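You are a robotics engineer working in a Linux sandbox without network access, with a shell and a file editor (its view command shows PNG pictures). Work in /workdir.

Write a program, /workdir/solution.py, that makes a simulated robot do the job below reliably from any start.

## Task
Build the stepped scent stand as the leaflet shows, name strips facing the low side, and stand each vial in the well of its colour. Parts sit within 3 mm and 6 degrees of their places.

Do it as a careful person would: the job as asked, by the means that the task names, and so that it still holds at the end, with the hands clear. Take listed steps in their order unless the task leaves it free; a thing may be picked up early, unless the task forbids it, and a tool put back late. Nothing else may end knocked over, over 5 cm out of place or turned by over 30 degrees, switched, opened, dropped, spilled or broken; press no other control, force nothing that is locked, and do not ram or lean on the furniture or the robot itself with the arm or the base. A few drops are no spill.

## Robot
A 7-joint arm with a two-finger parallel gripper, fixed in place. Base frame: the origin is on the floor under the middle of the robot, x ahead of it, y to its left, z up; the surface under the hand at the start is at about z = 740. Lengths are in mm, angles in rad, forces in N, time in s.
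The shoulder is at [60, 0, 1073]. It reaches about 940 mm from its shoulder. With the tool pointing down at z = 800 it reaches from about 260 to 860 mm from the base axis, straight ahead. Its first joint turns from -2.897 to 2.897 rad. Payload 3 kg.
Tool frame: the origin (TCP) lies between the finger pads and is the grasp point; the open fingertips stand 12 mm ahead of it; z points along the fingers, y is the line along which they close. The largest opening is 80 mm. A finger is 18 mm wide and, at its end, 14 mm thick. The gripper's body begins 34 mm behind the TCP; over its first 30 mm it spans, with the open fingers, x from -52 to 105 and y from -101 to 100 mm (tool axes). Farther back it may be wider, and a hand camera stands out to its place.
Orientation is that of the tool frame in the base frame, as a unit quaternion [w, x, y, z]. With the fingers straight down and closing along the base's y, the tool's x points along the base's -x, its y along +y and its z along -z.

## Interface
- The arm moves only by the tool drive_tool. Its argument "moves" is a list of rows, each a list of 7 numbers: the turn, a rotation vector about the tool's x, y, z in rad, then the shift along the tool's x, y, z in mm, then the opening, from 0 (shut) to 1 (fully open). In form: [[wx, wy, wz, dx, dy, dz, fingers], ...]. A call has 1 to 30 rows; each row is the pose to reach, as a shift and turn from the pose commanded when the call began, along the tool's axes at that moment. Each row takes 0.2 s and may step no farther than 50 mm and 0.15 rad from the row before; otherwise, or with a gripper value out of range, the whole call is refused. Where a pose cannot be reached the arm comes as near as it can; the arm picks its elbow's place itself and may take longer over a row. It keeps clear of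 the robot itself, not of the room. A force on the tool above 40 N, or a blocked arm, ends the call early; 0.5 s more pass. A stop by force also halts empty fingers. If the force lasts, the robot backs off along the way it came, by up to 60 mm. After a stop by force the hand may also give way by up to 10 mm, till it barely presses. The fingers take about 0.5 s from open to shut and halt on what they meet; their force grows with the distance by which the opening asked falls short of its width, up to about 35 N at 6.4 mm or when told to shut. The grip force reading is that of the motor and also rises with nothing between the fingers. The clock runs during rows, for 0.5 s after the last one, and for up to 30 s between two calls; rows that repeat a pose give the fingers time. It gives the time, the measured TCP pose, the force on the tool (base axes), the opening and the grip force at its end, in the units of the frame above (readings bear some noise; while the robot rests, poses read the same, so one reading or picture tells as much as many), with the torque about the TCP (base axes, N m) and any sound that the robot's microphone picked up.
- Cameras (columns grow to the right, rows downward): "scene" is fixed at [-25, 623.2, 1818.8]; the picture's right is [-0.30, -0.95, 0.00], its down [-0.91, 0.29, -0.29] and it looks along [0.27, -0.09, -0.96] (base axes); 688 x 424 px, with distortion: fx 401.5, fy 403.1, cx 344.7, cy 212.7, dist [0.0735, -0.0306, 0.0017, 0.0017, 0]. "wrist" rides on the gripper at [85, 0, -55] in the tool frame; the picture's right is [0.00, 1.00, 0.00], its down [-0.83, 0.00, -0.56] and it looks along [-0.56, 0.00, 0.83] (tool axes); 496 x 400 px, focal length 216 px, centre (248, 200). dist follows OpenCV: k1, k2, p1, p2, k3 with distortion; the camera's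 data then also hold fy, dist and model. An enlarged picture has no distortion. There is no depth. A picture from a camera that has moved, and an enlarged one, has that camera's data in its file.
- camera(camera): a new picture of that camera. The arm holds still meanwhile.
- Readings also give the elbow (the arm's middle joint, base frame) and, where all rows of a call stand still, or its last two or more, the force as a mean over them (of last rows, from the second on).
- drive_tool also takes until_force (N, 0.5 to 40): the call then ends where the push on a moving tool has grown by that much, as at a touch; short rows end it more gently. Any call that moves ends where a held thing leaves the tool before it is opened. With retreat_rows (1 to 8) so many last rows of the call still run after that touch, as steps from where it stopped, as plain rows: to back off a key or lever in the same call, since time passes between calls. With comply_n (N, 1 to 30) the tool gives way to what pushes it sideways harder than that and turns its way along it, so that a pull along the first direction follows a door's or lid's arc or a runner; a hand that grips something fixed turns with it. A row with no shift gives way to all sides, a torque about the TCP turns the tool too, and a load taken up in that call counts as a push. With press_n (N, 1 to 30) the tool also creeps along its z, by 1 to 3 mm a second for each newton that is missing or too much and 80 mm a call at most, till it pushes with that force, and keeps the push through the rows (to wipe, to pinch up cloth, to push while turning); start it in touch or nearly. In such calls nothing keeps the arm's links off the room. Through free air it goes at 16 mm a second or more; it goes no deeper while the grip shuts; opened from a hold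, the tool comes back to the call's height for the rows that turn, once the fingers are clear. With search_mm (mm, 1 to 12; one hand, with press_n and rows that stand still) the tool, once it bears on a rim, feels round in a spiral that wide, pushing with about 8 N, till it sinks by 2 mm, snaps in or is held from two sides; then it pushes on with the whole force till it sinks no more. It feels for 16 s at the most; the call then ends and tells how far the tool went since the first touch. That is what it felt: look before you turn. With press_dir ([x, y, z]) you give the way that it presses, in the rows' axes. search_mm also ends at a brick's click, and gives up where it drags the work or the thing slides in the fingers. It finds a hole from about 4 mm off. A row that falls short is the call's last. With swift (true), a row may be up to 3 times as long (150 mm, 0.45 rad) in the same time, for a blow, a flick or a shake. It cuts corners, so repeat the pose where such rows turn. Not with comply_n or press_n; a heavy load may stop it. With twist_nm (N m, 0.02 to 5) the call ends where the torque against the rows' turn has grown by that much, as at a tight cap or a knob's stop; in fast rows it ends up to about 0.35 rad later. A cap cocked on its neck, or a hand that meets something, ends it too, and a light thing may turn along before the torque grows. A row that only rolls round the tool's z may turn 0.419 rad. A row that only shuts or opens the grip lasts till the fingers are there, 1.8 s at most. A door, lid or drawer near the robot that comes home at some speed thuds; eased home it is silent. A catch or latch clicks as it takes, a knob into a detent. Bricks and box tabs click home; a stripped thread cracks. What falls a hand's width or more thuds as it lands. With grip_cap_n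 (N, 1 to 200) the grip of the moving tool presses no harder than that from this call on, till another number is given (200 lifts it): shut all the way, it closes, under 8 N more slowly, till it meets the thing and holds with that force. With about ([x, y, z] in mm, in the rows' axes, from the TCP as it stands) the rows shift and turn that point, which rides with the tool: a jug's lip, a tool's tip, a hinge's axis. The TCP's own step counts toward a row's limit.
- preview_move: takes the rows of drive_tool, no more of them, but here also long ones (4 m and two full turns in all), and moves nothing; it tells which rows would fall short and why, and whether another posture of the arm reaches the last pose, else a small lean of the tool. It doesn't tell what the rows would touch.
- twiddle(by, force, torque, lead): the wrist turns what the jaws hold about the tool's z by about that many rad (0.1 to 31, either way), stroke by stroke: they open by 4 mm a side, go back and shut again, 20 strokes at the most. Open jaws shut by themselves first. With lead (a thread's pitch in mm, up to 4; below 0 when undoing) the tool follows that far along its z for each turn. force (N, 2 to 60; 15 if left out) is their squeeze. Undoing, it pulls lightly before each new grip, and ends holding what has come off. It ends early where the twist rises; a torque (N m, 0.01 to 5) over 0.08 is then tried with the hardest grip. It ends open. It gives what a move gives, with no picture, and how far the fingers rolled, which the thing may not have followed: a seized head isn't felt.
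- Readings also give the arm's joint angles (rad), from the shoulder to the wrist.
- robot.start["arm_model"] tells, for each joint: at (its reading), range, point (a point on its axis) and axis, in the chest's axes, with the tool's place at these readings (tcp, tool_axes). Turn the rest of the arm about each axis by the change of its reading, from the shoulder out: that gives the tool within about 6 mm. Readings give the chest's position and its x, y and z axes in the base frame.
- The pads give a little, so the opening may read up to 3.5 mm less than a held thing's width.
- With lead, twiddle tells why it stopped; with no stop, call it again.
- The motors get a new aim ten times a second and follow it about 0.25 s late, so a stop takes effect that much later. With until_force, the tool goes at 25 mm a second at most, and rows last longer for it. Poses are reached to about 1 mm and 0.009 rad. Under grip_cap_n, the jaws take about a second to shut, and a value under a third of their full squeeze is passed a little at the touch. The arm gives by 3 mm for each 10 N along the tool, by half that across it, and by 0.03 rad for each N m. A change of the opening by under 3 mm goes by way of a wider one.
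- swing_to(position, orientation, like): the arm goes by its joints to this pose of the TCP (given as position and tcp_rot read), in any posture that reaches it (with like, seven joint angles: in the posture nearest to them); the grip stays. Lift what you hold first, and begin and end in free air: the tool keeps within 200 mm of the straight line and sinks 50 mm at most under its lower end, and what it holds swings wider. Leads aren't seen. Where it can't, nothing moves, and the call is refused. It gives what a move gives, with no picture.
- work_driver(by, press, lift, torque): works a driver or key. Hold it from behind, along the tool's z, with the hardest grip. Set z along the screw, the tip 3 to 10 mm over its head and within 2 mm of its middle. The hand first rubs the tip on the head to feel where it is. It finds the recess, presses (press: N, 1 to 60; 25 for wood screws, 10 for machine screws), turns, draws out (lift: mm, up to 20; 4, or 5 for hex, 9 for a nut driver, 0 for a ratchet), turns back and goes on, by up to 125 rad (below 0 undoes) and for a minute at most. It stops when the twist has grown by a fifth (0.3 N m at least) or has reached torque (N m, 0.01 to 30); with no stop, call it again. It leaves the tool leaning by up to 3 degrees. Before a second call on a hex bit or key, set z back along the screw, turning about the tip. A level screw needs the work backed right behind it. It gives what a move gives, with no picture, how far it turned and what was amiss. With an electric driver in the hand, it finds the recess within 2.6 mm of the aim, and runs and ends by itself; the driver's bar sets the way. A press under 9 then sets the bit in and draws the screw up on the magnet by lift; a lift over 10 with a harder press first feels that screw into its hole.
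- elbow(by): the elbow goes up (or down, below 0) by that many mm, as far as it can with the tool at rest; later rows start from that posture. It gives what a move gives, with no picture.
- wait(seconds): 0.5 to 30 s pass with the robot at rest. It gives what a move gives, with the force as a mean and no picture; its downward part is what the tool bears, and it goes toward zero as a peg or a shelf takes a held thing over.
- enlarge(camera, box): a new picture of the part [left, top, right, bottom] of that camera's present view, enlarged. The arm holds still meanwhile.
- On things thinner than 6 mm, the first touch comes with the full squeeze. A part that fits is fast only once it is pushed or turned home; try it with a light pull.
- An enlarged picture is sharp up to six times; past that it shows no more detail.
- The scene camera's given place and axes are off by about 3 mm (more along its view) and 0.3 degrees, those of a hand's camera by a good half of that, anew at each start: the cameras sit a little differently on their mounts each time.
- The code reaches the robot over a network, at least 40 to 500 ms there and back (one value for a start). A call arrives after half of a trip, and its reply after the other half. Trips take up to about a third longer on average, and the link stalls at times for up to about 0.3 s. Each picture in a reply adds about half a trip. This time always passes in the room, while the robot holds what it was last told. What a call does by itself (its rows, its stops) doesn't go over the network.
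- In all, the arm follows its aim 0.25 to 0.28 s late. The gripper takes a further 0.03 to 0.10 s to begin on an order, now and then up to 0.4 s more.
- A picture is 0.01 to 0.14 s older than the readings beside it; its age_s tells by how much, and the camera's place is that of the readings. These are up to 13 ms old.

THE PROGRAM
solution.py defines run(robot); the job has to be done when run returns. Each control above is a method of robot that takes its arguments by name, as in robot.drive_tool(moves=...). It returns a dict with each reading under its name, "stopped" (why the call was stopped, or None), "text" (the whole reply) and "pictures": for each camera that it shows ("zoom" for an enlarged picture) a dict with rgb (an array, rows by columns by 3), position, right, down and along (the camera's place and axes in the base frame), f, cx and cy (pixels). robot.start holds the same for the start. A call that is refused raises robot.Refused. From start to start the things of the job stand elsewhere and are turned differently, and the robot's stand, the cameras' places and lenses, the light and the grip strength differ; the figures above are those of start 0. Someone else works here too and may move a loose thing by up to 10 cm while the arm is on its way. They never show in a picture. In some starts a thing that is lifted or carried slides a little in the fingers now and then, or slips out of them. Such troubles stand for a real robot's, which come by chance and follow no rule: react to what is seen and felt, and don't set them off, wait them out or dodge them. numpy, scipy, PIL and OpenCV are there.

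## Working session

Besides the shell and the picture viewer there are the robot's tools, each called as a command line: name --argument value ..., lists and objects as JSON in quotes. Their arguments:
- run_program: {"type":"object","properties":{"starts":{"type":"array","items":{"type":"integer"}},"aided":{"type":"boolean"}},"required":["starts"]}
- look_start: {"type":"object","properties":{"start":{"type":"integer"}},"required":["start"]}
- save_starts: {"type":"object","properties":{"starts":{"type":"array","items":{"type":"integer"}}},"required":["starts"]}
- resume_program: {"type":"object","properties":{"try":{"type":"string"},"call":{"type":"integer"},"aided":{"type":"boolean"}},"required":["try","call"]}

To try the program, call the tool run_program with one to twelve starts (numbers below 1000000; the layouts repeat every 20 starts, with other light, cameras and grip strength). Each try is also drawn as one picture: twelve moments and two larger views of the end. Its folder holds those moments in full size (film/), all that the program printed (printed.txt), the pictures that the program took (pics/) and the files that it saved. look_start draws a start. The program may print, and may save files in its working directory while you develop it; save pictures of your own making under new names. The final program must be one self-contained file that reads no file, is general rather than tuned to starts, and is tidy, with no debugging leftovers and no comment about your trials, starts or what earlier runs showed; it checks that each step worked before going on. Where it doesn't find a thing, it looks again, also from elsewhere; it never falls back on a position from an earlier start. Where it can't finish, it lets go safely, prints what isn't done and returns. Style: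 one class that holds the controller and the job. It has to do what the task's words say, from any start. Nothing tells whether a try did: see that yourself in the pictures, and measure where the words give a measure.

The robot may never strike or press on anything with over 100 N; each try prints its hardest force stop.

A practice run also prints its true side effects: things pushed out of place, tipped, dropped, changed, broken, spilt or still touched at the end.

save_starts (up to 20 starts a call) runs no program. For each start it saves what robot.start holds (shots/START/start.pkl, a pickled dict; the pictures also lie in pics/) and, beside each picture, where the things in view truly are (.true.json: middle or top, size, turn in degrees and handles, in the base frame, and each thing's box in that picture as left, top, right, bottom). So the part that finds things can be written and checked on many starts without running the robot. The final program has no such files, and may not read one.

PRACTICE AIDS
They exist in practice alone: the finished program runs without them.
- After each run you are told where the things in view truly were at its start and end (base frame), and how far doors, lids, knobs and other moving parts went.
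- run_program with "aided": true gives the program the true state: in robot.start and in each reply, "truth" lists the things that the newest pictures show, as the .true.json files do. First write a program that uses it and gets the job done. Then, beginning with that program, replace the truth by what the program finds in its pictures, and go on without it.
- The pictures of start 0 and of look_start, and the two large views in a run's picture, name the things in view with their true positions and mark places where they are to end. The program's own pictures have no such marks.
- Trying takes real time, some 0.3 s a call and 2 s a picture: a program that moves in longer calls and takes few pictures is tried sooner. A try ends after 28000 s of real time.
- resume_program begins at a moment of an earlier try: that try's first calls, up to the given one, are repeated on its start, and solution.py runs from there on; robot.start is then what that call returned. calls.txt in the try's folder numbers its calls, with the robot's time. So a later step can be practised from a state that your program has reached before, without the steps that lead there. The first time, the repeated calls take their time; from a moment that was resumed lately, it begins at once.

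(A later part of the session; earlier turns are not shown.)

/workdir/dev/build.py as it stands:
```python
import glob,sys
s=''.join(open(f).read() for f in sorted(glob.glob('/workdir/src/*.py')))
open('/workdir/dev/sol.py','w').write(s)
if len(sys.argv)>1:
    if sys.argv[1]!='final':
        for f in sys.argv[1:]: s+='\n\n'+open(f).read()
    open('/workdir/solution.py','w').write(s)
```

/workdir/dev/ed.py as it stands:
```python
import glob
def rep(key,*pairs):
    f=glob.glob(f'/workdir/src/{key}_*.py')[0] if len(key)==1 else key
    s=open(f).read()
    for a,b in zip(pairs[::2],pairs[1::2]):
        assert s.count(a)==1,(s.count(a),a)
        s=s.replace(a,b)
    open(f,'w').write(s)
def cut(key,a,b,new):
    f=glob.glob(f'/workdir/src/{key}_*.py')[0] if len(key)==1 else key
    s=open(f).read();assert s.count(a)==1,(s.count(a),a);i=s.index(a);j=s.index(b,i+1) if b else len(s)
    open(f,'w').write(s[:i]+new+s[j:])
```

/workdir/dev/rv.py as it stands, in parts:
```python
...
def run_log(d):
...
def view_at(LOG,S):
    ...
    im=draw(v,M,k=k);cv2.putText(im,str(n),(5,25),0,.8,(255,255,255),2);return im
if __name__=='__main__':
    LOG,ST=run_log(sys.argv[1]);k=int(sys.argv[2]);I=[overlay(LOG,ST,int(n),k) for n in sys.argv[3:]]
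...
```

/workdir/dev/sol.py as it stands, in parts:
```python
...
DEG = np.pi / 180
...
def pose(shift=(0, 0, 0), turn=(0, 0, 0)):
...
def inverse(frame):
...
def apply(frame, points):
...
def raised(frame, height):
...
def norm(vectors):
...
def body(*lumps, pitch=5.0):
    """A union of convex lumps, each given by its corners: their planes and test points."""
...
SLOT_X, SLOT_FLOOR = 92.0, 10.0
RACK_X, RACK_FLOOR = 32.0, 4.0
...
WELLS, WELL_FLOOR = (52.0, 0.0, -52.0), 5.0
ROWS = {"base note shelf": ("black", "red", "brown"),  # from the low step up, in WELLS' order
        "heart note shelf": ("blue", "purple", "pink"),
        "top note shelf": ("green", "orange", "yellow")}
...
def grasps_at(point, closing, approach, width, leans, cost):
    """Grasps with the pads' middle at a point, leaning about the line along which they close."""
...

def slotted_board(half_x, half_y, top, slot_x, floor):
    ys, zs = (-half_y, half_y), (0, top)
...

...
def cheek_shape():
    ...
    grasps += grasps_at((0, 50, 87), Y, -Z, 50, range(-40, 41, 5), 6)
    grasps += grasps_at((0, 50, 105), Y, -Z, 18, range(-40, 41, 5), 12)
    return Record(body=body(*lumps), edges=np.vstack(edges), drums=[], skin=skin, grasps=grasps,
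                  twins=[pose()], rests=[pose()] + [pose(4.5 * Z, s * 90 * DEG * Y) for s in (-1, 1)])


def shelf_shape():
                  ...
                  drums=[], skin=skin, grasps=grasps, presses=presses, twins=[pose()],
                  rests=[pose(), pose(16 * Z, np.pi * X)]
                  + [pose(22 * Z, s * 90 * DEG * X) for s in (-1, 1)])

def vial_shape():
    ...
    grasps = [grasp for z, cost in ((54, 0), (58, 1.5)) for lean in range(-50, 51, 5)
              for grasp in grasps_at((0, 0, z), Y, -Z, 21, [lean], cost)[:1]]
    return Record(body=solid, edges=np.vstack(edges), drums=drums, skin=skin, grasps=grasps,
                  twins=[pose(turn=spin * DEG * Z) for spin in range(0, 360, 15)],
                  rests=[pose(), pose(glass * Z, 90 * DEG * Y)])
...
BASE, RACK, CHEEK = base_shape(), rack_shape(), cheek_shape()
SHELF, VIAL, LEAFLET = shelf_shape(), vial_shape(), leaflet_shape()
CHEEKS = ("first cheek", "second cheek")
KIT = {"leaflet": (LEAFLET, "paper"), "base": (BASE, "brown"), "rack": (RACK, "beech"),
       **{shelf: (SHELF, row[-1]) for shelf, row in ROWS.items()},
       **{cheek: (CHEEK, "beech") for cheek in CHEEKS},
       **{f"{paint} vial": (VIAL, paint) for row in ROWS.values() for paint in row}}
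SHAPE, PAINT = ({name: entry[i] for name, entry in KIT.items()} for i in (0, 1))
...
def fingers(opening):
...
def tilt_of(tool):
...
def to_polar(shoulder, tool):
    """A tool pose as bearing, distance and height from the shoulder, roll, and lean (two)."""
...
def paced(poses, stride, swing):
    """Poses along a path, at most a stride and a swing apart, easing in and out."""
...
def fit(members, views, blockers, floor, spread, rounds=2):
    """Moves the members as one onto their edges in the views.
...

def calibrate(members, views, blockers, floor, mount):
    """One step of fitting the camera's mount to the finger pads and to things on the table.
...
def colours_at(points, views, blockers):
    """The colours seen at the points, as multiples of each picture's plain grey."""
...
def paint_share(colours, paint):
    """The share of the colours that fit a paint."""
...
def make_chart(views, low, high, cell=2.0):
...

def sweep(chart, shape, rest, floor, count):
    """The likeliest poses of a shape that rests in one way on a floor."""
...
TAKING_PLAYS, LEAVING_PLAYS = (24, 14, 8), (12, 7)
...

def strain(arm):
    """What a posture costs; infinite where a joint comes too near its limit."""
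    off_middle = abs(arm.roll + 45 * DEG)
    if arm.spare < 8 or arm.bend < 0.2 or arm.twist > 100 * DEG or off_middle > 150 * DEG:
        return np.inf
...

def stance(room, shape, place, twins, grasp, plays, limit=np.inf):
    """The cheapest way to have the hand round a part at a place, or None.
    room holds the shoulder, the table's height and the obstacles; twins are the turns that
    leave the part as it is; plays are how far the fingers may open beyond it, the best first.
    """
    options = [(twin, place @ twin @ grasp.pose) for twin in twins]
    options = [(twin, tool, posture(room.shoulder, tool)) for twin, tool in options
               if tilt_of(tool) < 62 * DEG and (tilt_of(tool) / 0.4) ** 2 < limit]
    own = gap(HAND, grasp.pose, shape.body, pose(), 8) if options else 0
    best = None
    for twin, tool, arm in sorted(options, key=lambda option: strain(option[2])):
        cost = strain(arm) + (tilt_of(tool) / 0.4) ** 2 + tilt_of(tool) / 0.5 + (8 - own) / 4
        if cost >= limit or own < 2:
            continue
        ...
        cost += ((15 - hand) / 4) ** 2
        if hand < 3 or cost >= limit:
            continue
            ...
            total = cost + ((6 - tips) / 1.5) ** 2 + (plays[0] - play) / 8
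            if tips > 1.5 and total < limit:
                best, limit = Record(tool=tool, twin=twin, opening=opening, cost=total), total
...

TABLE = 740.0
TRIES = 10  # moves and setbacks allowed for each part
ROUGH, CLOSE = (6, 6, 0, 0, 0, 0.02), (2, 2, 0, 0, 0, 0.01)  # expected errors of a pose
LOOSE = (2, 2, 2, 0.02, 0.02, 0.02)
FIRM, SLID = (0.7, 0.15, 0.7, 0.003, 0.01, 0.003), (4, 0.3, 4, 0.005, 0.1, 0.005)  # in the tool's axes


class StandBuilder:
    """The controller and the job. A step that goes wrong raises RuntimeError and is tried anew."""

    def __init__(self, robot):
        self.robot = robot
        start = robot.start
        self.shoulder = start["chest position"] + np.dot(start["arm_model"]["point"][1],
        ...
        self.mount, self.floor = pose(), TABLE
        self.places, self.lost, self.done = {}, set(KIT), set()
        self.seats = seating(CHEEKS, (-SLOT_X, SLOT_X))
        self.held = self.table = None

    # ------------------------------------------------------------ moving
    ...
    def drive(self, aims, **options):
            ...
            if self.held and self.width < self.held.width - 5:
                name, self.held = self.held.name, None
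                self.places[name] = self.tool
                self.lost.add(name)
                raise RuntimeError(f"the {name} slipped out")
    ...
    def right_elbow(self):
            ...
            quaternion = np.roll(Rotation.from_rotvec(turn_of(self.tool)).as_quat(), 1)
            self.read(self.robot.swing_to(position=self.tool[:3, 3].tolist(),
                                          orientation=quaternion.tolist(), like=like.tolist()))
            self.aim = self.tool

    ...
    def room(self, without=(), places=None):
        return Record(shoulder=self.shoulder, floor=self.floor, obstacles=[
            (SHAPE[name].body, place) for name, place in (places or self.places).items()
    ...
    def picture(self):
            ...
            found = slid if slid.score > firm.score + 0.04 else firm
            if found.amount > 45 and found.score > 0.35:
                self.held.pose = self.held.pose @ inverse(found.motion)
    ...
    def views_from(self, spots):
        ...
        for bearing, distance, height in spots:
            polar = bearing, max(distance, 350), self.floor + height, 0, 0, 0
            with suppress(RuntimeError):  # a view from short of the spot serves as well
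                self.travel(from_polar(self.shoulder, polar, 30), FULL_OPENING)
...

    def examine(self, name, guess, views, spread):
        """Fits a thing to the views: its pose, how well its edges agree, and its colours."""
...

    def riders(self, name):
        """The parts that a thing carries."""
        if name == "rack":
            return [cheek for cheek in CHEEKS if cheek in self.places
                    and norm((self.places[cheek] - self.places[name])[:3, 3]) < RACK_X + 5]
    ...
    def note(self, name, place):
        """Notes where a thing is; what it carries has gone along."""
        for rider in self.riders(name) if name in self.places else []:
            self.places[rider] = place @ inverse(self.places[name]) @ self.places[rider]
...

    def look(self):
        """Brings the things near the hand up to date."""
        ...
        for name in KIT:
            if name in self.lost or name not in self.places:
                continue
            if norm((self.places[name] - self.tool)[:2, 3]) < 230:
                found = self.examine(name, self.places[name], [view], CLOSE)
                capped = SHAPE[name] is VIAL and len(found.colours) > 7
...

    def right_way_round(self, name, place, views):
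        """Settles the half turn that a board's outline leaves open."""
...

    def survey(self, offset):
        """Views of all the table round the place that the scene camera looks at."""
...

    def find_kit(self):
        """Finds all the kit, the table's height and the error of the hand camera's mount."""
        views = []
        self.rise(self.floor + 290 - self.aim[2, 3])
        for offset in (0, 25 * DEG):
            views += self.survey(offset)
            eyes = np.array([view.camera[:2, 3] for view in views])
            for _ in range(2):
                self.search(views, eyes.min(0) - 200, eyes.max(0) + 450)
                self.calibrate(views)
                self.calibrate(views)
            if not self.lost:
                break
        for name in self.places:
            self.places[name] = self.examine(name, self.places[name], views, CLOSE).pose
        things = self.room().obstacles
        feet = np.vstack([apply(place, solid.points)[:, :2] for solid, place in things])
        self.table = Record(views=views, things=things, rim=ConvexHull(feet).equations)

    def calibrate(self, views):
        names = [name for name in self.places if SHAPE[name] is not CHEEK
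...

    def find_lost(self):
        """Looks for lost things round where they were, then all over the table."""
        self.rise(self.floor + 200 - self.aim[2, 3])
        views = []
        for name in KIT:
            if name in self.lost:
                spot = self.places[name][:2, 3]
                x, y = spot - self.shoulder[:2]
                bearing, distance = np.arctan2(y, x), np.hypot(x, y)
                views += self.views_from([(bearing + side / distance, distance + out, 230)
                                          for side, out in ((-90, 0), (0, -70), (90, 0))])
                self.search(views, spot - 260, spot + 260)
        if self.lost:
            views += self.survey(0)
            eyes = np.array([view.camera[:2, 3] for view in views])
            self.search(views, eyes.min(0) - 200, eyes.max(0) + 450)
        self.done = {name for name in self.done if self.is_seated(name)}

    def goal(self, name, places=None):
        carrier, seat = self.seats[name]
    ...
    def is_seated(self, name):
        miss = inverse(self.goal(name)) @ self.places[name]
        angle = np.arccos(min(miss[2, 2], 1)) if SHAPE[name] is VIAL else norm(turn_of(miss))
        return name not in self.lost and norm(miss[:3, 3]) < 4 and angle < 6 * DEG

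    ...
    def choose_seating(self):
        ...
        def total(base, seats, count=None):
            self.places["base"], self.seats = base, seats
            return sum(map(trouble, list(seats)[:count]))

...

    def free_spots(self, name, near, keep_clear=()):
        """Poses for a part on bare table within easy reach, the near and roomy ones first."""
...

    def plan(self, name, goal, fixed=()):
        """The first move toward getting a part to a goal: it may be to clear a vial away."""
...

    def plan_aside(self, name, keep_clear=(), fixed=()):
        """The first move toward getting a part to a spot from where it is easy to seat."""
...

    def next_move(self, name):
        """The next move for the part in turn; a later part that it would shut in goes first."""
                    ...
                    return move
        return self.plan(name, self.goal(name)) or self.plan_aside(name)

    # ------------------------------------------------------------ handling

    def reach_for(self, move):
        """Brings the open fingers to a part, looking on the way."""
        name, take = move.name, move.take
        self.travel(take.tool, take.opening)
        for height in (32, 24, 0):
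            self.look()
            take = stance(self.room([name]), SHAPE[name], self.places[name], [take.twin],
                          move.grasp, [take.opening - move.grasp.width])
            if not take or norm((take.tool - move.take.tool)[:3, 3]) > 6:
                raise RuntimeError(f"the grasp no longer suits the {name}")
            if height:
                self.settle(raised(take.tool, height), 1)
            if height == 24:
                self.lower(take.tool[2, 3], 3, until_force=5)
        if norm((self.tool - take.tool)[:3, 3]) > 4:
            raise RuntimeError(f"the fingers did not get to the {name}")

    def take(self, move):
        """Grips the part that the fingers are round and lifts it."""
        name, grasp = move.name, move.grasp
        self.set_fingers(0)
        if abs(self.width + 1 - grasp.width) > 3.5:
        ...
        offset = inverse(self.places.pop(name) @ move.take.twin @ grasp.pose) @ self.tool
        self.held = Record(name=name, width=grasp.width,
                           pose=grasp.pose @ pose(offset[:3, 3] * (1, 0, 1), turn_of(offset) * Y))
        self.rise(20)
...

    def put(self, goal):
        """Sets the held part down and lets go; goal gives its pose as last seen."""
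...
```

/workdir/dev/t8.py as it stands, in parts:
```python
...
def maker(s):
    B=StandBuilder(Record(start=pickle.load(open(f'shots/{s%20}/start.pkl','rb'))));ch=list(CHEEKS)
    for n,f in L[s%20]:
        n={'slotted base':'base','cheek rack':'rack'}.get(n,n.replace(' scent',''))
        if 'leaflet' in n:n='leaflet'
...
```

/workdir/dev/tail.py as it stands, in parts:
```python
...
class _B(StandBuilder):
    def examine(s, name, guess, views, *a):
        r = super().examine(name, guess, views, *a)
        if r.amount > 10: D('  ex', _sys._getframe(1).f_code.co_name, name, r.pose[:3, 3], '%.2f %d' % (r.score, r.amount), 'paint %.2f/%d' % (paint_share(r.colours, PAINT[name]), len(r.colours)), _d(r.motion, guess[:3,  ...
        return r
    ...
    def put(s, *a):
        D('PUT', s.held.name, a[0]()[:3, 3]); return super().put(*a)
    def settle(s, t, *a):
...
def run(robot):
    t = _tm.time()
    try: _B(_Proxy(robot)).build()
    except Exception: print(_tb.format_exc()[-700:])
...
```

View /workdir/view/a.png

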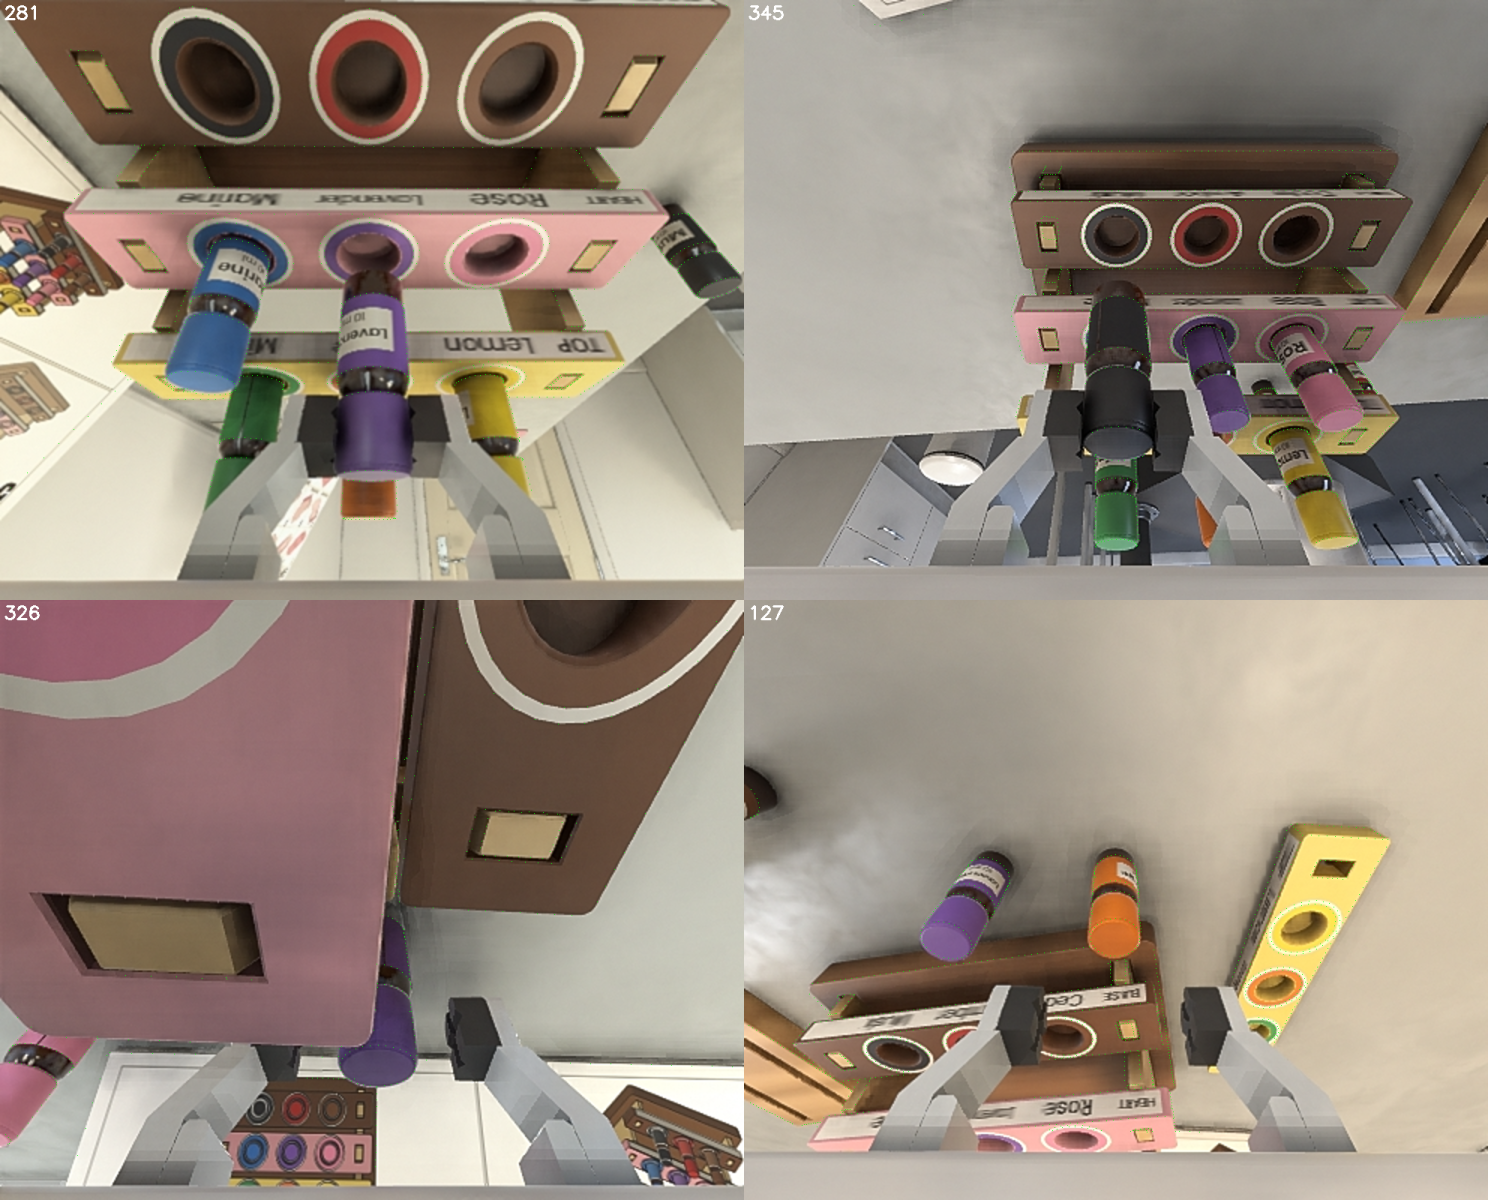

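```bash
cd /workdir && export OMP_NUM_THREADS=1; cat > dev/stats.py <<'E'
import re,glob,sys,numpy as np,collections
R=collections.defaultdict(list)
for f in sum([glob.glob(f'/workdir/runs/{p}*/dbg.txt') for p in sys.argv[1:]],[]):
    tgt=None;put=set()
    for l in open(f):
        m=re.match(r'\d+ TAKE (.*?) (DRAG)? cost',l)
        if m:tgt=m[1];put.discard(tgt)
        m=re.match(r'(\d+)\s+ex (look|step|put) (.*?) \[.*?\] ([\d.]+) (\d+) paint ([\d.]+)/(\d+)',l)
        if m:
            n=m[3];k=n.split()[-1]
            if m[2]!='look':put.add(n)
            role='after' if m[2]!='look' else 'seated' if n in put else 'target' if n==tgt else 'other'
            if int(m[5])>=25:R[k,role].append((float(m[4]),int(m[5]),float(m[6]),int(m[7]),f.split('/')[-2][9:]+':'+m[1]))
for k in sorted(R):
    v=sorted(R[k]);s=[x[0] for x in v];seen=set();o=[]
    for x in v:
        r=x[4].split(':')[0]
        if r not in seen and len(o)<4:seen.add(r);o.append('%.2f/%d p%.1f/%d %s'%x)
    print(*k,len(v),np.percentile(s,[1,5,50]).round(2),' | '.join(o))
E
python3 dev/stats.py 016 014_start17 014_start9; grep -B8 -m1 PRINT runs/016_start41/dbg.txt | grep -v "ex \(look\|find\)" | cut -c1-170;  grep TAKE runs/016_start41/dbg.txt | head -3
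```

```text
base other 311 [0.49 0.57 0.78] 0.37/50 p1.0/2 17:284 | 0.50/68 p0.6/5 52:218 | 0.51/88 p1.0/8 43:144 | 0.52/92 p1.0/6 56:332
cheek after 16 [0.66 0.68 0.74] 0.65/237 p1.0/21 9:107 | 0.69/207 p1.0/26 43:76 | 0.69/225 p0.9/23 17:58 | 0.72/169 p1.0/17 56:81
cheek other 44 [0.56 0.57 0.62] 0.56/189 p1.0/17 17:34 | 0.56/215 p1.0/19 9:88 | 0.57/164 p1.0/15 43:34 | 0.58/38 p1.0/3 52:48
cheek seated 389 [0.44 0.5  0.65] 0.31/69 p0.8/8 44:345 | 0.33/39 p1.0/1 45:127 | 0.42/45 p0.0/0 17:319 | 0.44/51 p1.0/2 9:384
cheek target 54 [0.63 0.65 0.74] 0.63/170 p1.0/16 56:61 | 0.63/175 p0.9/15 43:34 | 0.66/130 p1.0/8 41:43 | 0.66/237 p1.0/21 9:88
leaflet other 53 [0.57 0.6  0.72] 0.55/121 p1.0/5 9:436 | 0.59/112 p1.0/4 41:222 | 0.61/101 p1.0/11 17:135 | 0.61/130 p1.0/9 44:277
rack other 206 [0.66 0.73 0.88] 0.57/102 p1.0/14 17:42 | 0.61/126 p0.9/17 41:74 | 0.69/91 p1.0/14 52:85 | 0.71/127 p1.0/16 44:75
shelf after 24 [0.7  0.75 0.8 ] 0.69/286 p1.0/12 44:167 | 0.75/332 p1.0/10 56:118 | 0.76/341 p0.6/12 45:182 | 0.77/327 p1.0/10 17:109
shelf other 90 [0.62 0.69 0.8 ] 0.61/86 p1.0/5 43:69 | 0.67/142 p1.0/9 52:139 | 0.69/238 p1.0/14 17:49 | 0.72/39 p1.0/2 56:106
shelf seated 565 [0.43 0.55 0.71] 0.36/45 p1.0/3 56:328 | 0.37/49 p0.6/7 43:441 | 0.40/68 p0.5/2 17:400 | 0.44/95 p0.2/5 41:361
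shelf target 90 [0.02 0.64 0.81] 0.02/325 p0.0/10 9:189 | 0.02/327 p0.2/10 56:89 | 0.57/291 p1.0/8 43:109 | 0.62/213 p1.0/8 44:155
vial after 55 [0.36 0.44 0.58] 0.35/130 p0.9/22 17:407 | 0.36/130 p1.0/22 43:474 | 0.46/132 p1.0/22 56:367 | 0.48/105 p1.0/22 9:370
vial other 601 [0.49 0.53 0.68] 0.45/75 p0.0/0 17:214 | 0.46/57 p1.0/3 9:231 | 0.48/67 p1.0/18 56:232 | 0.50/36 p1.0/1 52:48
vial seated 382 [0.33 0.42 0.55] 0.16/25 p0.6/11 9:412 | 0.30/129 p1.0/22 17:375 | 0.36/62 p0.4/12 41:317 | 0.37/45 p0.5/2 56:334
vial target 203 [0.53 0.57 0.67] 0.48/130 p0.5/20 43:510 | 0.50/111 p1.0/22 17:339 | 0.54/81 p0.1/16 52:396 | 0.57/111 p1.0/22 9:329
27    . drive 1  [897.3, 127.0, 843.5] F [0.3, -0.3, 0.3] w 32.6 q [0.19, 1.22, -0.23, 0.81, 0.82, 0.93, 1.78] t 76.6  
28    . drive 1  [897.2, 126.6, 841.1] F [-0.1, 0.0, 0.1] w 32.6 q [0.19, 1.23, -0.23, 0.81, 0.82, 0.93, 1.78] t 77.8  
29    . drive 1  [896.2, 126.0, 841.2] F [0.1, 0.3, 0.1] w 32.6 q [0.19, 1.22, -0.23, 0.83, 0.82, 0.93, 1.78] t 79.0  
29   settled 4 [ 0.1 -1.   0.4] [ 0.1 -0.2 -0.2]
30 PRINT At the second cheek: the grasp no longer suits the second cheek.
22 TAKE second cheek  cost 12.6 [ 0.  -1.5 64.6] tilt 30 30 open 33
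30 TAKE second cheek  cost 14.1 [  0.  -15.5  52.6] tilt 30 30 open 33
64 TAKE first cheek  cost 4.4 [  0.  -14.5  53. ] tilt 10 10 open 33
```

```bash
cd /workdir/dev && export OMP_NUM_THREADS=1 && cp -r ../src /tmp/src_016 && cat > /tmp/e1.py <<'E'
from ed import *
# ---- shapes
rep('b','''    grasps += grasps_at((0, 50, 105), Y, -Z, 18, range(-40, 41, 5), 12)
''','''    grasps += grasps_at((0, 50, 105), Y, -Z, 18, range(-40, 41, 5), 12)
    grasps += side_grasps((8.5, 50, 86), Y, 50, (45, 50, 55, 60), 8)
    grasps += side_grasps((5.5, 50, 86), Y, 50, [90], 8)
''','''def slotted_board(''','''def side_grasps(point, closing, width, leans, cost):
    """Grasps for a part that has fallen over: from the point's side of x = 0, and mirrored."""
    return [grasp for side, lean in product((-1, 1), leans)
            for grasp in grasps_at(np.multiply(point, (side, 1, 1)), closing,
                                   apply(pose(turn=side * lean * DEG * Y), -Z), width, [0], cost)]


def slotted_board(''',
'''[lean], cost)[:1]]
''','''[lean], cost)[:1]]
    grasps += side_grasps((2, 0, 54), Y, 21, (45, 50, 55, 60, 75, 90, 105, 120), 2)[:16]
''',
'''                  rests=[pose(), pose(16 * Z, np.pi * X)]
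                  + [pose(22 * Z, s * 90 * DEG * X) for s in (-1, 1)])''',
'''                  rests=[pose(), pose(16 * Z, np.pi * X)]
                  + [pose(22 * Z, s * 90 * DEG * X) for s in (-1, 1)])''')
rep('d','def sweep(chart, shape, rest, floor, count):','def sweep(chart, shape, rest, floor, count=120):')
# ---- job
cut('f','TABLE = 740.0','class StandBuilder','''TABLE = 740.0
FARTHEST_BEARING = 100 * DEG  # beyond it the arm nears its own stand
TRIES = 12  # moves and setbacks allowed for each part
ABSENT, DOUBTFUL, SURE = 0.15, 0.28, 0.4  # shares of a thing's edges that the pictures bear out

# Expected errors of a pose: along and about the base axes, and in the fingers the tool's axes.
CLOSE, ROUGH = (2, 2, 0, 0, 0, 0.01), (6, 6, 0, 0, 0, 0.03)
LOOSE, ASKEW = (2, 2, 2, 0.02, 0.02, 0.02), (5, 5, 6, 0.1, 0.1, 0.05)
FIRM, SLID = (0.7, 0.15, 0.7, 0.003, 0.01, 0.003), (4, 0.3, 4, 0.005, 0.1, 0.005)


''')
rep('f','''        self.robot = robot
''','''        self.robot, self.setbacks = robot, (RuntimeError, robot.Refused)
''','''        self.places, self.lost, self.done = {}, set(KIT), set()
''','''        self.places, self.lost, self.done = {}, set(KIT), set()
        self.unfound, self.searches = set(), 0
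        self.snags = []  # where the fingers met something that is no part of the kit
''',
'''                name, self.held = self.held.name, None
                self.places[name] = self.tool
''','''                name = self.held.name
                self.places[name], self.held = self.tool @ inverse(self.held.pose), None
''',
'''            self.read(self.robot.swing_to(position=self.tool[:3, 3].tolist(),
                                          orientation=quaternion.tolist(), like=like.tolist()))
''','''            with suppress(self.robot.Refused):
                self.read(self.robot.swing_to(position=self.tool[:3, 3].tolist(),
                                              orientation=quaternion.tolist(), like=like.tolist()))
''',
'floor=self.floor, obstacles=[','floor=self.floor, obstacles=self.snags + [',
'''found.amount > 45 and found.score > 0.35''','''found.amount > 45 and found.score > DOUBTFUL''',
'''            polar = bearing, max(distance, 350), self.floor + height, 0, 0, 0
            with suppress(RuntimeError):''','''            bearing = np.clip(bearing, -FARTHEST_BEARING, FARTHEST_BEARING)
            polar = bearing, max(distance, 370), self.floor + height, 0, 0, 0
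            with suppress(*self.setbacks):''')
cut('f','    def examine(self','    def riders(self','''    def views_round(self, place):
        """Three views of a place, from other spots at each search."""
        x, y, _ = place[:3, 3] - self.shoulder
        bearing, distance = np.arctan2(y, x), np.hypot(x, y)
        self.rise(self.floor + 200 - self.aim[2, 3])
        return self.views_from([(bearing + 90 * np.sin(a) / distance, distance + 70 * np.cos(a), 230)
                                for a in np.array([-60, 180, 60]) * DEG + self.searches])

    def survey(self):
        """Views of all the table round the place that the scene camera looks at."""
        scene = self.robot.start["pictures"]["scene"]
        eye, along = np.array(scene["position"]), np.array(scene["along"])
        x, y, _ = eye + along * (self.floor - eye[2]) / along[2] - self.shoulder
        middle = np.arctan2(y, x)
        way, near, far = ((45, 410, 650), (60, 480, 740))[self.searches % 2]
        way *= DEG if to_polar(self.shoulder, self.tool)[0] < middle else -DEG
        self.rise(self.floor + 290 - self.aim[2, 3])
        return self.views_from([(middle + a, near, 290) for a in np.linspace(-way, way, 5)]
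                               + [(middle - a, far, 310) for a in np.linspace(-way, way, 6)])

    def examine(self, name, guess, views, spread):
        """Fits a thing, with the boards that it carries, to the views.

        Gives its pose and how well the edges agree.
        """
        riders = self.riders(name)
        carried = [(SHAPE[rider], guess @ inverse(self.places[name]) @ self.places[rider])
                   for rider in riders]
        members = [(SHAPE[name], guess)] + [rider for rider in carried if rider[0] is not VIAL]
        blockers = self.room([name, *riders]).obstacles
        blockers += [(VIAL.body, place) for shape, place in carried if shape is VIAL]
        found = fit(members, views, blockers, self.floor, spread)
        found.pose = found.motion @ guess
        return found

    def painted(self, names, place, views):
        """How well the colours at a place fit each of some things of one shape."""
        shape = SHAPE[names[0]]
        colours = colours_at(apply(place, shape.skin), views,
                             self.room(names).obstacles + [(shape.body, place)])
        return np.array([paint_share(colours, PAINT[name]) for name in names])

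''')
rep('f','''        if name == "rack":
            return [cheek''','''        if name == "rack" and name in self.places:
            return [cheek''','''self.riders(name) if name in self.places else []:''','self.riders(name):')
cut('f','    def look(self):','    def right_way_round','''    def review(self, views, near, needed=()):
        """Brings the things near a place up to date, and tells which of them are gone.

        The needed ones count as gone unless they are seen for sure.
        """
        gone = []
        for name in [name for name in KIT if name in self.places and name not in self.lost]:
            built_in = name in CHEEKS and name in self.done and self.done & set(ROWS)
            if built_in or name not in needed and norm((self.places[name] - near)[:2, 3]) > 230:
                continue
            found = self.examine(name, self.places[name], views, CLOSE)
            if found.amount < (35 if name in needed else 70):
                continue
            if found.score < (SURE if name in needed else ABSENT):
                gone.append(name)
            elif found.score > SURE and (name in needed or name not in self.done):
                self.note(name, found.pose)
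        self.lost.update(gone)
        return gone

    def look(self, *needed):
        gone = self.review([self.picture()], self.tool, needed)
        if gone:
            raise RuntimeError("not seen where it was: " + ", ".join(gone))

    def slots(self):
        """The poses in which a cheek can stand in the base or the rack."""
        boards = ("base", SLOT_X, SLOT_FLOOR), ("rack", RACK_X, RACK_FLOOR)
        return [self.places[board] @ pose((side * x, 0, floor), yaw * Z)
                for (board, x, floor), yaw, side in product(boards, (0, np.pi), (-1, 1))
                if board not in self.lost]

    def guesses(self, names, chart, fallen):
        """Poses worth a closer look for lost things of one shape."""
        def likely(guess):
            if shape is LEAFLET and (guess[:3, 1] @ (guess[:3, 3] - self.shoulder) < 0
                                     or norm((guess - self.places.get("base", guess))[:3, 3]) > 600):
                return False
            return self.painted(names, guess, chart.views).max() > 0.25

        shape, rests, floors = SHAPE[names[0]], [pose()], [self.floor]
        guesses = [self.places[name] for name in names if name in self.places]
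        if shape is CHEEK:
            guesses, rests = guesses + self.slots(), []
        if fallen and names[0] in self.seats:
            guesses += [self.goal(name) for name in names if self.seats[name][0] in self.places]
            rests = shape.rests
            floors += [apply(self.places[board], SHAPE[board].body.points)[:, 2].max()
                       for board in ("base", *self.done & set(ROWS))]
        for rest, floor in product(rests, floors):
            guesses += islice(filter(likely, sweep(chart, shape, rest, floor)), 2 * len(names) + 5)
        return guesses

    def search(self, views, fallen):
        """Looks for the lost things in the views: upright on the table, or fallen anyhow."""
        eyes = np.array([view.camera[:2, 3] for view in views])
        chart = make_chart(views, eyes.min(0) - 250, eyes.max(0) + 400)
        for shape in (BASE, RACK, SHELF, CHEEK, LEAFLET, VIAL):
            names = [name for name in KIT if name in self.lost and SHAPE[name] is shape]
            if not names:
                continue
            finds = [self.examine(names[0], guess, views, ROUGH)
                     for guess in self.guesses(names, chart, fallen)]
            finds.sort(key=weight_of_evidence, reverse=True)
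            for level in finds[:6] if fallen else []:
                askew = self.examine(names[0], level.pose, views, ASKEW)
                finds += [askew] * bool(askew.score > finds[0].score + 0.08)
            taken, kept, merits = self.room(self.riders(names[0])).obstacles, [], []
            for found in sorted(finds, key=weight_of_evidence, reverse=True):
                merit = found.score * self.painted(names, found.pose, views)
                clear_of_well = raised(found.pose, (16 - WELL_FLOOR) * (shape is VIAL))
                if (found.score > DOUBTFUL and found.amount > 40 and merit.max() > ABSENT
                        and clearance(shape.body, clear_of_well, taken, -np.inf, 0) > -3.5):
                    taken.append((shape.body, found.pose))
                    kept.append(found.pose)
                    merits.append(merit)
            for k, i in zip(*linear_sum_assignment(np.reshape(merits, (-1, len(names))), True)):
                if merits[k][i] > ABSENT:
                    self.note(names[i], self.right_way_round(names[i], kept[k], views))

''')
cut('f','    def survey(self, offset)','    def calibrate(self','''    def find_kit(self):
        """Finds the kit, the table's height and the error of the hand camera's mount."""
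        views = []
        while self.lost and self.searches < 2:
            views += self.survey()
            self.searches += 1
            for _ in range(2):
                self.search(views, fallen=False)
                self.calibrate(views)
                self.calibrate(views)
        if self.lost & {"base", *CHEEKS, *ROWS}:
            raise RuntimeError("not found: " + ", ".join(sorted(self.lost)))
        for name in self.places:
            self.places[name] = self.examine(name, self.places[name], views, CLOSE).pose
        things = self.room().obstacles
        feet = np.vstack([apply(place, solid.points)[:, :2] for solid, place in things])
        self.table = Record(views=views, things=things, rim=ConvexHull(feet).equations)

''')
cut('f','    def find_lost(self','    def goal(self','''    def find_lost(self):
        """Looks for the lost things round where they were last, then all over the table."""
        views, tried = [], []
        for name in [name for name in KIT if name in self.lost and name in self.places]:
            place = self.places[name]
            if name in self.lost and all(norm((place - other)[:2, 3]) > 100 for other in tried):
                tried.append(place)
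                views += self.views_round(place)
                self.review(views, place)
                self.search(views, fallen=True)
        if self.lost:
            self.search(views + self.survey(), fallen=True)
        self.searches += 1
        self.unfound = set(self.lost)
        self.done = {name for name in self.done if self.is_seated(name)}

''')
rep('f','''        miss = inverse(self.goal(name)) @ self.places[name]
''','''        if name in self.lost or name not in self.places:
            return False
        miss = inverse(self.goal(name)) @ self.places[name]
''','return name not in self.lost and norm(miss[:3, 3]) < 4 and angle < 6 * DEG',
'''centre = SHAPE[name].body.centre
        return norm(apply(miss, centre) - centre) < 3.5 and angle < 6 * DEG''',
'return sum(map(trouble, list(seats)[:count]))','return sum(trouble(name) for name in list(seats)[:count] if name not in self.lost)')
cut('f','    def free_spots(self','    def plan(self','''    def free_spots(self, name, near, keep_clear=(), lying=False):
        """Poses for a part on bare table within easy reach, the near and roomy ones first.

        It stands upright there (a cheek in a free slot), or lies as it does now.
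        """
        solid, spots = SHAPE[name].body, []
        obstacles = self.room([name]).obstacles + list(keep_clear)
        if name in CHEEKS and not lying:
            yield from (slot for slot in self.slots() if norm((slot - near)[:3, 3]) > 10
                        and clearance(solid, raised(slot, 15), obstacles, -np.inf, 0) >= 0)
            return
        rest = max(SHAPE[name].rests, key=lambda rest: rest[2, :3] @ (near[2, :3] if lying else Z))
        yaws = (0, 90, 180, 270) if lying else (0, 90) if name in ROWS else [0]
        for distance in range(400, 741, 20):
            for bearing in np.arange(-FARTHEST_BEARING, FARTHEST_BEARING, 20 / distance):
                spot = pose((*self.shoulder[:2], self.floor), bearing * Z) @ pose(distance * X)
                if max(self.table.rim @ (*spot[:2, 3], 1)) > (-70 if lying else -20):
                    continue
                for turned in [spot @ pose(turn=yaw * DEG * Z) @ rest for yaw in yaws]:
                    space = clearance(solid, turned, obstacles, -np.inf, 70)
                    if space > 20:
                        spots.append((norm((spot - near)[:2, 3]) - 4 * space, turned))
        offered = []
        for _, spot in sorted(spots, key=lambda entry: entry[0]):
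            if all(norm((spot - other)[:3] @ (40, 40, 40, 1)) > 39 for other in offered):
                under = apply(spot, solid.points) * (1, 1, 0) + self.floor * Z
                colours = colours_at(under, self.table.views, self.table.things)
                if len(colours) == 0 or paint_share(colours, "table") > 0.9:
                    offered.append(spot)
                    yield spot

''')
cut('f','    def plan_aside(self','    def next_move','''    def easy_spots(self, name, keep_clear=()):
        """Free spots from where a part is easy to seat."""
        least = self.cost_in_turn(name, None)
        return (spot for spot in islice(self.free_spots(name, self.places[name], keep_clear), 25)
                if self.cost_in_turn(name, spot) < least + EASY)

    def plan_aside(self, name, keep_clear=(), fixed=()):
        """The first move toward getting a part to an easy spot."""
        moves = (self.plan(name, spot, fixed) for spot in self.easy_spots(name, keep_clear))
        return next(filter(None, moves), None)

    def plan_turn(self, name):
        """The first move toward laying a fallen part so that the hand can stand it up."""
        ends, room = [self.goal(name), *islice(self.easy_spots(name), 8)], self.room([name])
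        for spot in islice(self.free_spots(name, self.places[name], lying=True), 120):
            onward = (choose_grasp(room, SHAPE[name], spot, end, 2 * AWKWARD) for end in ends)
            if any(move and move.cost < 2 * AWKWARD for move in onward):
                move = self.plan(name, spot)
                if move:
                    return move
        return None

''')
rep('f','''        return self.plan(name, self.goal(name)) or self.plan_aside(name)
''','''        return (self.plan(name, self.goal(name)) or self.plan_aside(name)
                or self.places[name][2, 2] < 0.7 and self.plan_turn(name))
''')
cut('f','    def reach_for(self','    def take(self','''    def reach_for(self, move):
        """Brings the open fingers to a part, looking on the way."""
        name, take = move.name, move.take
        self.travel(take.tool, take.opening)
        for height in (32, 24, 0):
            self.look(name)
            tool = self.places[name] @ take.twin @ move.grasp.pose
            shift = norm((tool - take.tool)[:3, 3])
            if shift > 6 or shift > 1.5 and not stance(
                    self.room([name]), SHAPE[name], self.places[name], [take.twin], move.grasp,
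                    [take.opening - move.grasp.width]):
                raise RuntimeError(f"the grasp no longer suits the {name}")
            if height:
                self.settle(raised(tool, height), 1)
            if height == 24:
                self.lower(tool[2, 3], 3, until_force=5)
        if norm((self.tool - tool)[:3, 3]) > 4:
            self.snags.append((fingers(take.opening), raised(self.tool, -5)))
            raise RuntimeError(f"the fingers did not get to the {name}")

''')
rep('f','''        self.held = Record(name=name, width=grasp.width,
''','''        self.snags = []
        self.held = Record(name=name, width=grasp.width, misses=0,
''')
cut('f','    def put(self',None,'''    def put(self, spot=None):
        """Sets the held part down at a spot, or else in its seat, and lets go."""
        name, shape = self.held.name, SHAPE[self.held.name]
        needed = [self.seats[name][0]] if spot is None else []
        self.held.misses += 1

        def aim(twins):
            goal = self.goal(name) if spot is None else spot
            put = stance(self.room(), shape, goal, twins, self.held, LEAVING_PLAYS, slack=1.5)
            if not put:
                raise RuntimeError(f"the hand has no room to set the {name} down")
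            return Record(goal=goal, **vars(put))

        put = aim(shape.twins)
        self.travel(put.tool, 0)
        self.look(*needed)
        self.follow([raised(aim([put.twin]).tool, 26)], 15)
        self.look(*needed)
        put = aim([put.twin])
        self.settle(raised(put.tool, 19 if shape is SHELF else 14.5), 0.6)
        if not self.feel_in(put.tool[2, 3]):
            raise RuntimeError(f"the {name} does not go in")
        self.let_go(put.goal, put.opening)
        found = self.examine(name, put.goal, [self.picture()], LOOSE if needed else ROUGH)
        if found.amount > 35:
            self.places[name] = found.pose
            if found.score < DOUBTFUL or needed and not self.is_seated(name):
                self.lost.add(name)
                raise RuntimeError(f"the {name} is not seen as it was set down")

    def let_go(self, place, opening):
        self.places[self.held.name], self.held = place, None
        self.set_fingers(opening)
        self.rise(20)

    def put_aside(self):
        held, shape = self.held, SHAPE[self.held.name]
        place = self.tool @ inverse(held.pose)
        spots = chain(*[islice(self.free_spots(held.name, place, lying=lying), 60)
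                        for lying in (False, True)[:1 + (place[2, 2] < 0.9)]])
        for spot in spots:
            if stance(self.room(), shape, spot, shape.twins, held, LEAVING_PLAYS):
                return self.put(spot)
        raise RuntimeError(f"there is no room to set the {held.name} down")

    # ------------------------------------------------------------ the job

    def step(self, name):
        """Makes one move toward seating a part."""
        needed = {name, self.seats[name][0]}
        if self.lost - (self.unfound - needed):
            self.find_lost()
        if self.lost & needed:
            raise RuntimeError("not found: " + ", ".join(self.lost & needed))
        if self.held:
            if self.held.name == name and self.held.misses % 4 < 3:
                return self.put()
            self.held.misses += 1
            return self.put_aside()
        if self.is_seated(name):
            return None
        move = not self.riders(name) and self.next_move(name)
        if not move:
            self.snags = []
            self.lost.add(name)
            raise RuntimeError(f"the {name} cannot be got at")
        self.reach_for(move)
        if move.drags:
            return self.drag(move)
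        self.take(move)
        home = move.name == name and np.allclose(move.goal, self.goal(name), atol=(0.1,) * 3 + (10,))
        return self.put(None if home else move.goal)

    def inspect(self):
        """Looks the finished stand over; what is not in its seat is to be done again."""
        self.review(self.views_round(self.places["base"]), self.places["base"], ROWS)
        if self.lost - self.unfound:
            self.find_lost()
        self.done = {name for name in self.done if self.is_seated(name)}

    def to_do(self):
        return [name for name in self.seats if name not in self.done]

    def build(self):
        self.find_kit()
        self.choose_seating()
        tries = dict.fromkeys(self.seats, TRIES)
        while self.to_do() and tries[self.to_do()[0]]:
            name = self.to_do()[0]
            tries[name] -= 1
            try:
                self.step(name)
                if self.is_seated(name):
                    self.done.add(name)
                if not self.to_do():
                    self.inspect()
            except self.setbacks as setback:
                print(f"At the {name}: {setback}.")

    def leave(self):
        """Sets down what is still held and takes the hand clear."""
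        for _ in range(3):
            if self.held:
                with suppress(*self.setbacks):
                    self.put_aside()
        with suppress(*self.setbacks):
            if self.held:
                self.lower(self.floor, 4, until_force=4)
                self.let_go(self.tool @ inverse(self.held.pose), self.held.width + 12)
        with suppress(*self.setbacks):
            self.rise(self.floor + 230 - self.aim[2, 3])

    def run(self):
        try:
            self.build()
        except self.setbacks as setback:
            print(f"Stopped: {setback}.")
        finally:
            self.leave()
        print("Not done: " + ", ".join(self.to_do()) if self.to_do() else "The stand is built and filled.")


def run(robot):
    StandBuilder(robot).run()
''')
rep('d','def calibrate(members','''def weight_of_evidence(found):
    return found.score * found.amount ** 0.2


def calibrate(members''')
rep('e','def strain(arm):','def strain(arm, slack):','arm.spare < 8 or arm.bend < 0.2 or arm.twist > 100 * DEG or off_middle > 150 * DEG:',
'''min(arm.spare - 8, arm.bend / DEG - 12, 100 - arm.twist / DEG, 150 - off_middle / DEG) < -2 * slack:''',
'plays, limit=np.inf):','plays, limit=np.inf, slack=0.0):',
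'the best first.\n','the best first;\n    slack is how much of the margins may be used up.\n',
'strain(option[2])','strain(option[2], slack)','strain(arm) +','strain(arm, slack) +','own < 2:','own < 2 - slack:','hand < 3 or','hand < 3 - slack or','tips > 1.5 and','tips > 1.5 - slack and',
'tilt_of(tool) < 62 * DEG','tilt_of(tool) < (62 + 2 * slack) * DEG')
rep('/workdir/dev/tail.py',"'paint %.2f/%d' % (paint_share(r.colours, PAINT[name]), len(r.colours))","'paint %.2f/0' % s.painted([name], r.pose, views)[0]",
"if r.amount > 10: D(","if r.amount > 10 and (r.score > .2 or len(views) < 2): D(",
"D('PUT', s.held.name, a[0]()[:3, 3])","D('PUT', s.held.name, a[0][:3, 3] if a and a[0] is not None else 'seat')","_B(_Proxy(robot)).build()","_B(_Proxy(robot)).run()")
E
PYTHONPATH=. python3 /tmp/e1.py && cd .. && python3 dev/build.py && cat > dev/t11.py <<'E'
# replay the first survey of logged runs through find_kit: t11.py RUN...
from rv import *
import sol
L=pickle.load(open('/workdir/dev/layouts.pkl','rb'))
def replay(d):
    LOG,ST=run_log(d);s=int(d.split('start')[1])
    ns=sorted(ST)[:11];B=StandBuilder(Record(start=LOG[0][2],Refused=KeyError));V=[view_at(LOG,ST[n]) for n in ns]
    Q=[V,[]];B.survey=lambda:Q.pop(0)
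    T={};ch=[]
    for n,f in L[s%20]:
        n={'slotted base':'base','cheek rack':'rack'}.get(n,n.replace(' scent',''))
        T.setdefault('leaflet' if 'leaflet' in n else 'cheek' if 'stepped' in n else n,[]).append(f)
    F=[];ex=B.examine
    def e(name,g,v,sp):
        r=ex(name,g,v,sp);N=[n for n in KIT if SHAPE[n] is SHAPE[name]]
        dist=min(norm((r.pose-f)[:2,3]) for n in N for f in T.get('cheek' if n in CHEEKS else n))
        if sp==ROUGH and dist>25 and r.amount>40:F.append((round(r.score,2),round(B.painted(N,r.pose,v).max(),2),name.split()[-1]))
        return r
    B.examine=e;t=time.time()
    try:B.find_kit()
    except RuntimeError as x:print(x)
    t=time.time()-t
    E=[(round(min(norm((p-f)[:2]@(50*(SHAPE[n] in(SHELF,CHEEK) if 0 else n in ROWS or n in CHEEKS),0,0,1)) for f in T['cheek' if n in CHEEKS else n]),1),n) for n,p in B.places.items()]
    S=[(round(ex(n,p,V,CLOSE).score,2),round(B.painted([n],p,V)[0],2),n) for n,p in B.places.items()]
    print(s,B.lost or '','err',*max(e for e in E if e[1]!='leaflet'),'leaf',[float(e[0]) for e in E if e[1]=='leaflet'],'| low',*min(S),'| paint',*min(S,key=lambda x:x[1]),'| false',*max(F,default=''),'%.0fs'%t,flush=True)
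if __name__=='__main__':
    for d in sys.argv[1:]:replay(d)
E
(python3 dev/t11.py runs/016_start{41,43,44,45,46,52} & python3 dev/t11.py runs/016_start{56,59} runs/014_start{3,9,17} runs/010_start{0,8}; wait)
```

```text
41  err 1.0 black vial leaf [2.1] | low 0.47 0.9 second cheek | paint 0.54 0.67 black vial | false 0.86 0.55 rack 17s
56  err 1.1 brown vial leaf [5.4] | low 0.41 0.75 brown vial | paint 0.63 0.55 heart note shelf | false 0.93 0.46 rack 17s
43  err 1.1 yellow vial leaf [8.2] | low 0.44 0.97 purple vial | paint 0.69 0.69 orange vial | false 0.8 0.77 rack 17s
59  err 1.7 blue vial leaf [9.0] | low 0.35 0.71 brown vial | paint 0.59 0.55 orange vial | false 0.71 0.0 rack 19s
44  err 1.4 yellow vial leaf [1.1] | low 0.53 0.99 purple vial | paint 0.7 0.88 orange vial | false 0.93 0.44 rack 17s
3  err 1.5 heart note shelf leaf [8.4] | low 0.44 0.99 purple vial | paint 0.66 0.57 orange vial | false 0.91 0.3 rack 17s
45  err 1.4 rack leaf [4.0] | low 0.48 0.97 second cheek | paint 0.58 0.73 brown vial | false 0.78 0.62 rack 17s
9  err 1.5 rack leaf [11.4] | low 0.49 1.0 second cheek | paint 0.63 0.78 orange vial | false 0.48 0.4 rack 17s
46  err 2.2 base note shelf leaf [3.2] | low 0.38 0.97 green vial | paint 0.62 0.69 orange vial | false 0.34 0.83 base 18s
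17  err 0.9 purple vial leaf [5.2] | low 0.42 1.0 green vial | paint 0.57 0.62 orange vial | false 0.91 0.47 rack 18s
52  err 1.0 second cheek leaf [9.3] | low 0.47 0.96 second cheek | paint 0.61 0.46 brown vial | false 0.67 0.54 rack 17s
0  err 1.1 purple vial leaf [1.3] | low 0.51 1.0 black vial | paint 0.55 0.61 brown vial | false 0.47 0.85 base 17s
8  err 1.4 heart note shelf leaf [3.6] | low 0.49 1.0 black vial | paint 0.64 0.73 orange vial | false 0.47 0.6 shelf 18s
```

```bash
cd /workdir/dev && export OMP_NUM_THREADS=1 && python3 - <<'E'
from ed import *
rep('f','merits.append(merit)','merits.append(merit * (merit > ABSENT) * found.amount ** 0.2)','if merits[k][i] > ABSENT:','if merits[k][i]:')
rep('/workdir/dev/t8.py',"'rb'))));ch=","'rb')),Refused=KeyError));ch=")
E
cat > chaos.py <<'E'
_B0 = _B
class _B(_B0):
    dropped = ()
    def travel(s, target, opening):
        if s.held and s.held.name not in s.dropped:
            s.dropped += (s.held.name,)
            rng = np.random.default_rng(int(abs(s.robot.start['position'][0]) * 10) + len(s.dropped))
            if rng.random() < _P[s.held.name.split()[-1]]:
                s.rise(); room, load = s.room(), s.load()
                path = route(room, load, free_above(room, load, s.aim), free_above(room, load, target))
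                aims = paced([s.aim, *path], 35, .125)[:22]; k = int(len(aims) * rng.uniform(.15, .9))
                rows = [[*turn_of(t), *t[:3, 3], 0 if i < k else (s.held.width + 8) / 80] for i, t in enumerate(inverse(s.aim) @ aims[:k + 2])]
                s.read(s.robot.drive_tool(moves=np.array(rows).tolist())); s.aim = s.tool
                D('DROP', s.held.name, (s.tool @ inverse(s.held.pose))[:3, 3]); s.drive([s.aim] * 3)
        return super().travel(target, opening)
    def find_lost(s):
        l = set(s.lost); t = _tm.process_time(); super().find_lost()
        D('FOUND', [(n, s.places[n][:3, 3].round().tolist(), s.places[n][2, :3].round(2).tolist()) for n in l - s.lost], 'lost', s.lost, '%.0fs' % (_tm.process_time() - t))
    def to_do(s):
        r = [n for n in super().to_do() if _P[n.split()[-1]] >= 0]
        return [n for n in r if not ('vial' in n and s.fails.get(n, 0) > 3 and not s.held)]
    fails = {}
    def step(s, n):
        try: return super().step(n)
        except RuntimeError: s.fails[n] = s.fails.get(n, 0) + 1; raise
def print(*a, **k):
    if 'file' in k: _print(*a, **k)
    else: D('PRINT', *a)
E
echo "_P = dict(cheek=0, shelf=0.3, vial=0.6)" > pv.py; echo "_P = dict(cheek=0.7, shelf=0.7, vial=-1); TRIES=6" > pc.py
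cat > ev.sh <<'E'
#!/bin/bash
# events of runs
for d in "$@"; do echo "== $d"; grep -h "DROP\|FOUND\|PRINT\|END\|TAKE.*cost [0-9][0-9]\|Error" $d/dbg.txt | grep -v "slipped out" | sed 's/  */ /g;s/\[ /[/g;s/PRINT At the //;s/ lost set()//;s/\.0\b//g;s/ note//g;s/[(),]//g' | cut -c1-150 | awk '{k=$0;sub(/^[0-9]+ /,"",k);sub(/ [0-9]+s$/,"",k); if(!(k in s))print; s[k]=1}'; done
E
chmod +x ev.sh; cd ..; python3 dev/build.py dev/tail.py dev/chaos.py dev/pv.py; (python3 dev/t8.py 12 17 6 4 &  python3 dev/t8.py 3 9 19 16; wait)
```

```text
3 DRAG-hea:6/25 7+16s
12 PARK-top:2/0 PARK-pin:25/50 PARK-blu:0/5 fir:28/40 sec:8/20 10+14s
17 DRAG-top:0/0 bla:9/30 6+14s
9 PARK-top:1/0 PARK-fir:6/10 fir:18/25 pur:10/30 12+14s
6 PARK-bro:0/0 6+10s
19 PARK-bro:16/30 sec:10/10 blu:15/40 8+10s
4 top:17/10 7+9s
16 top:15/0 gre:7/25 6+9s
```

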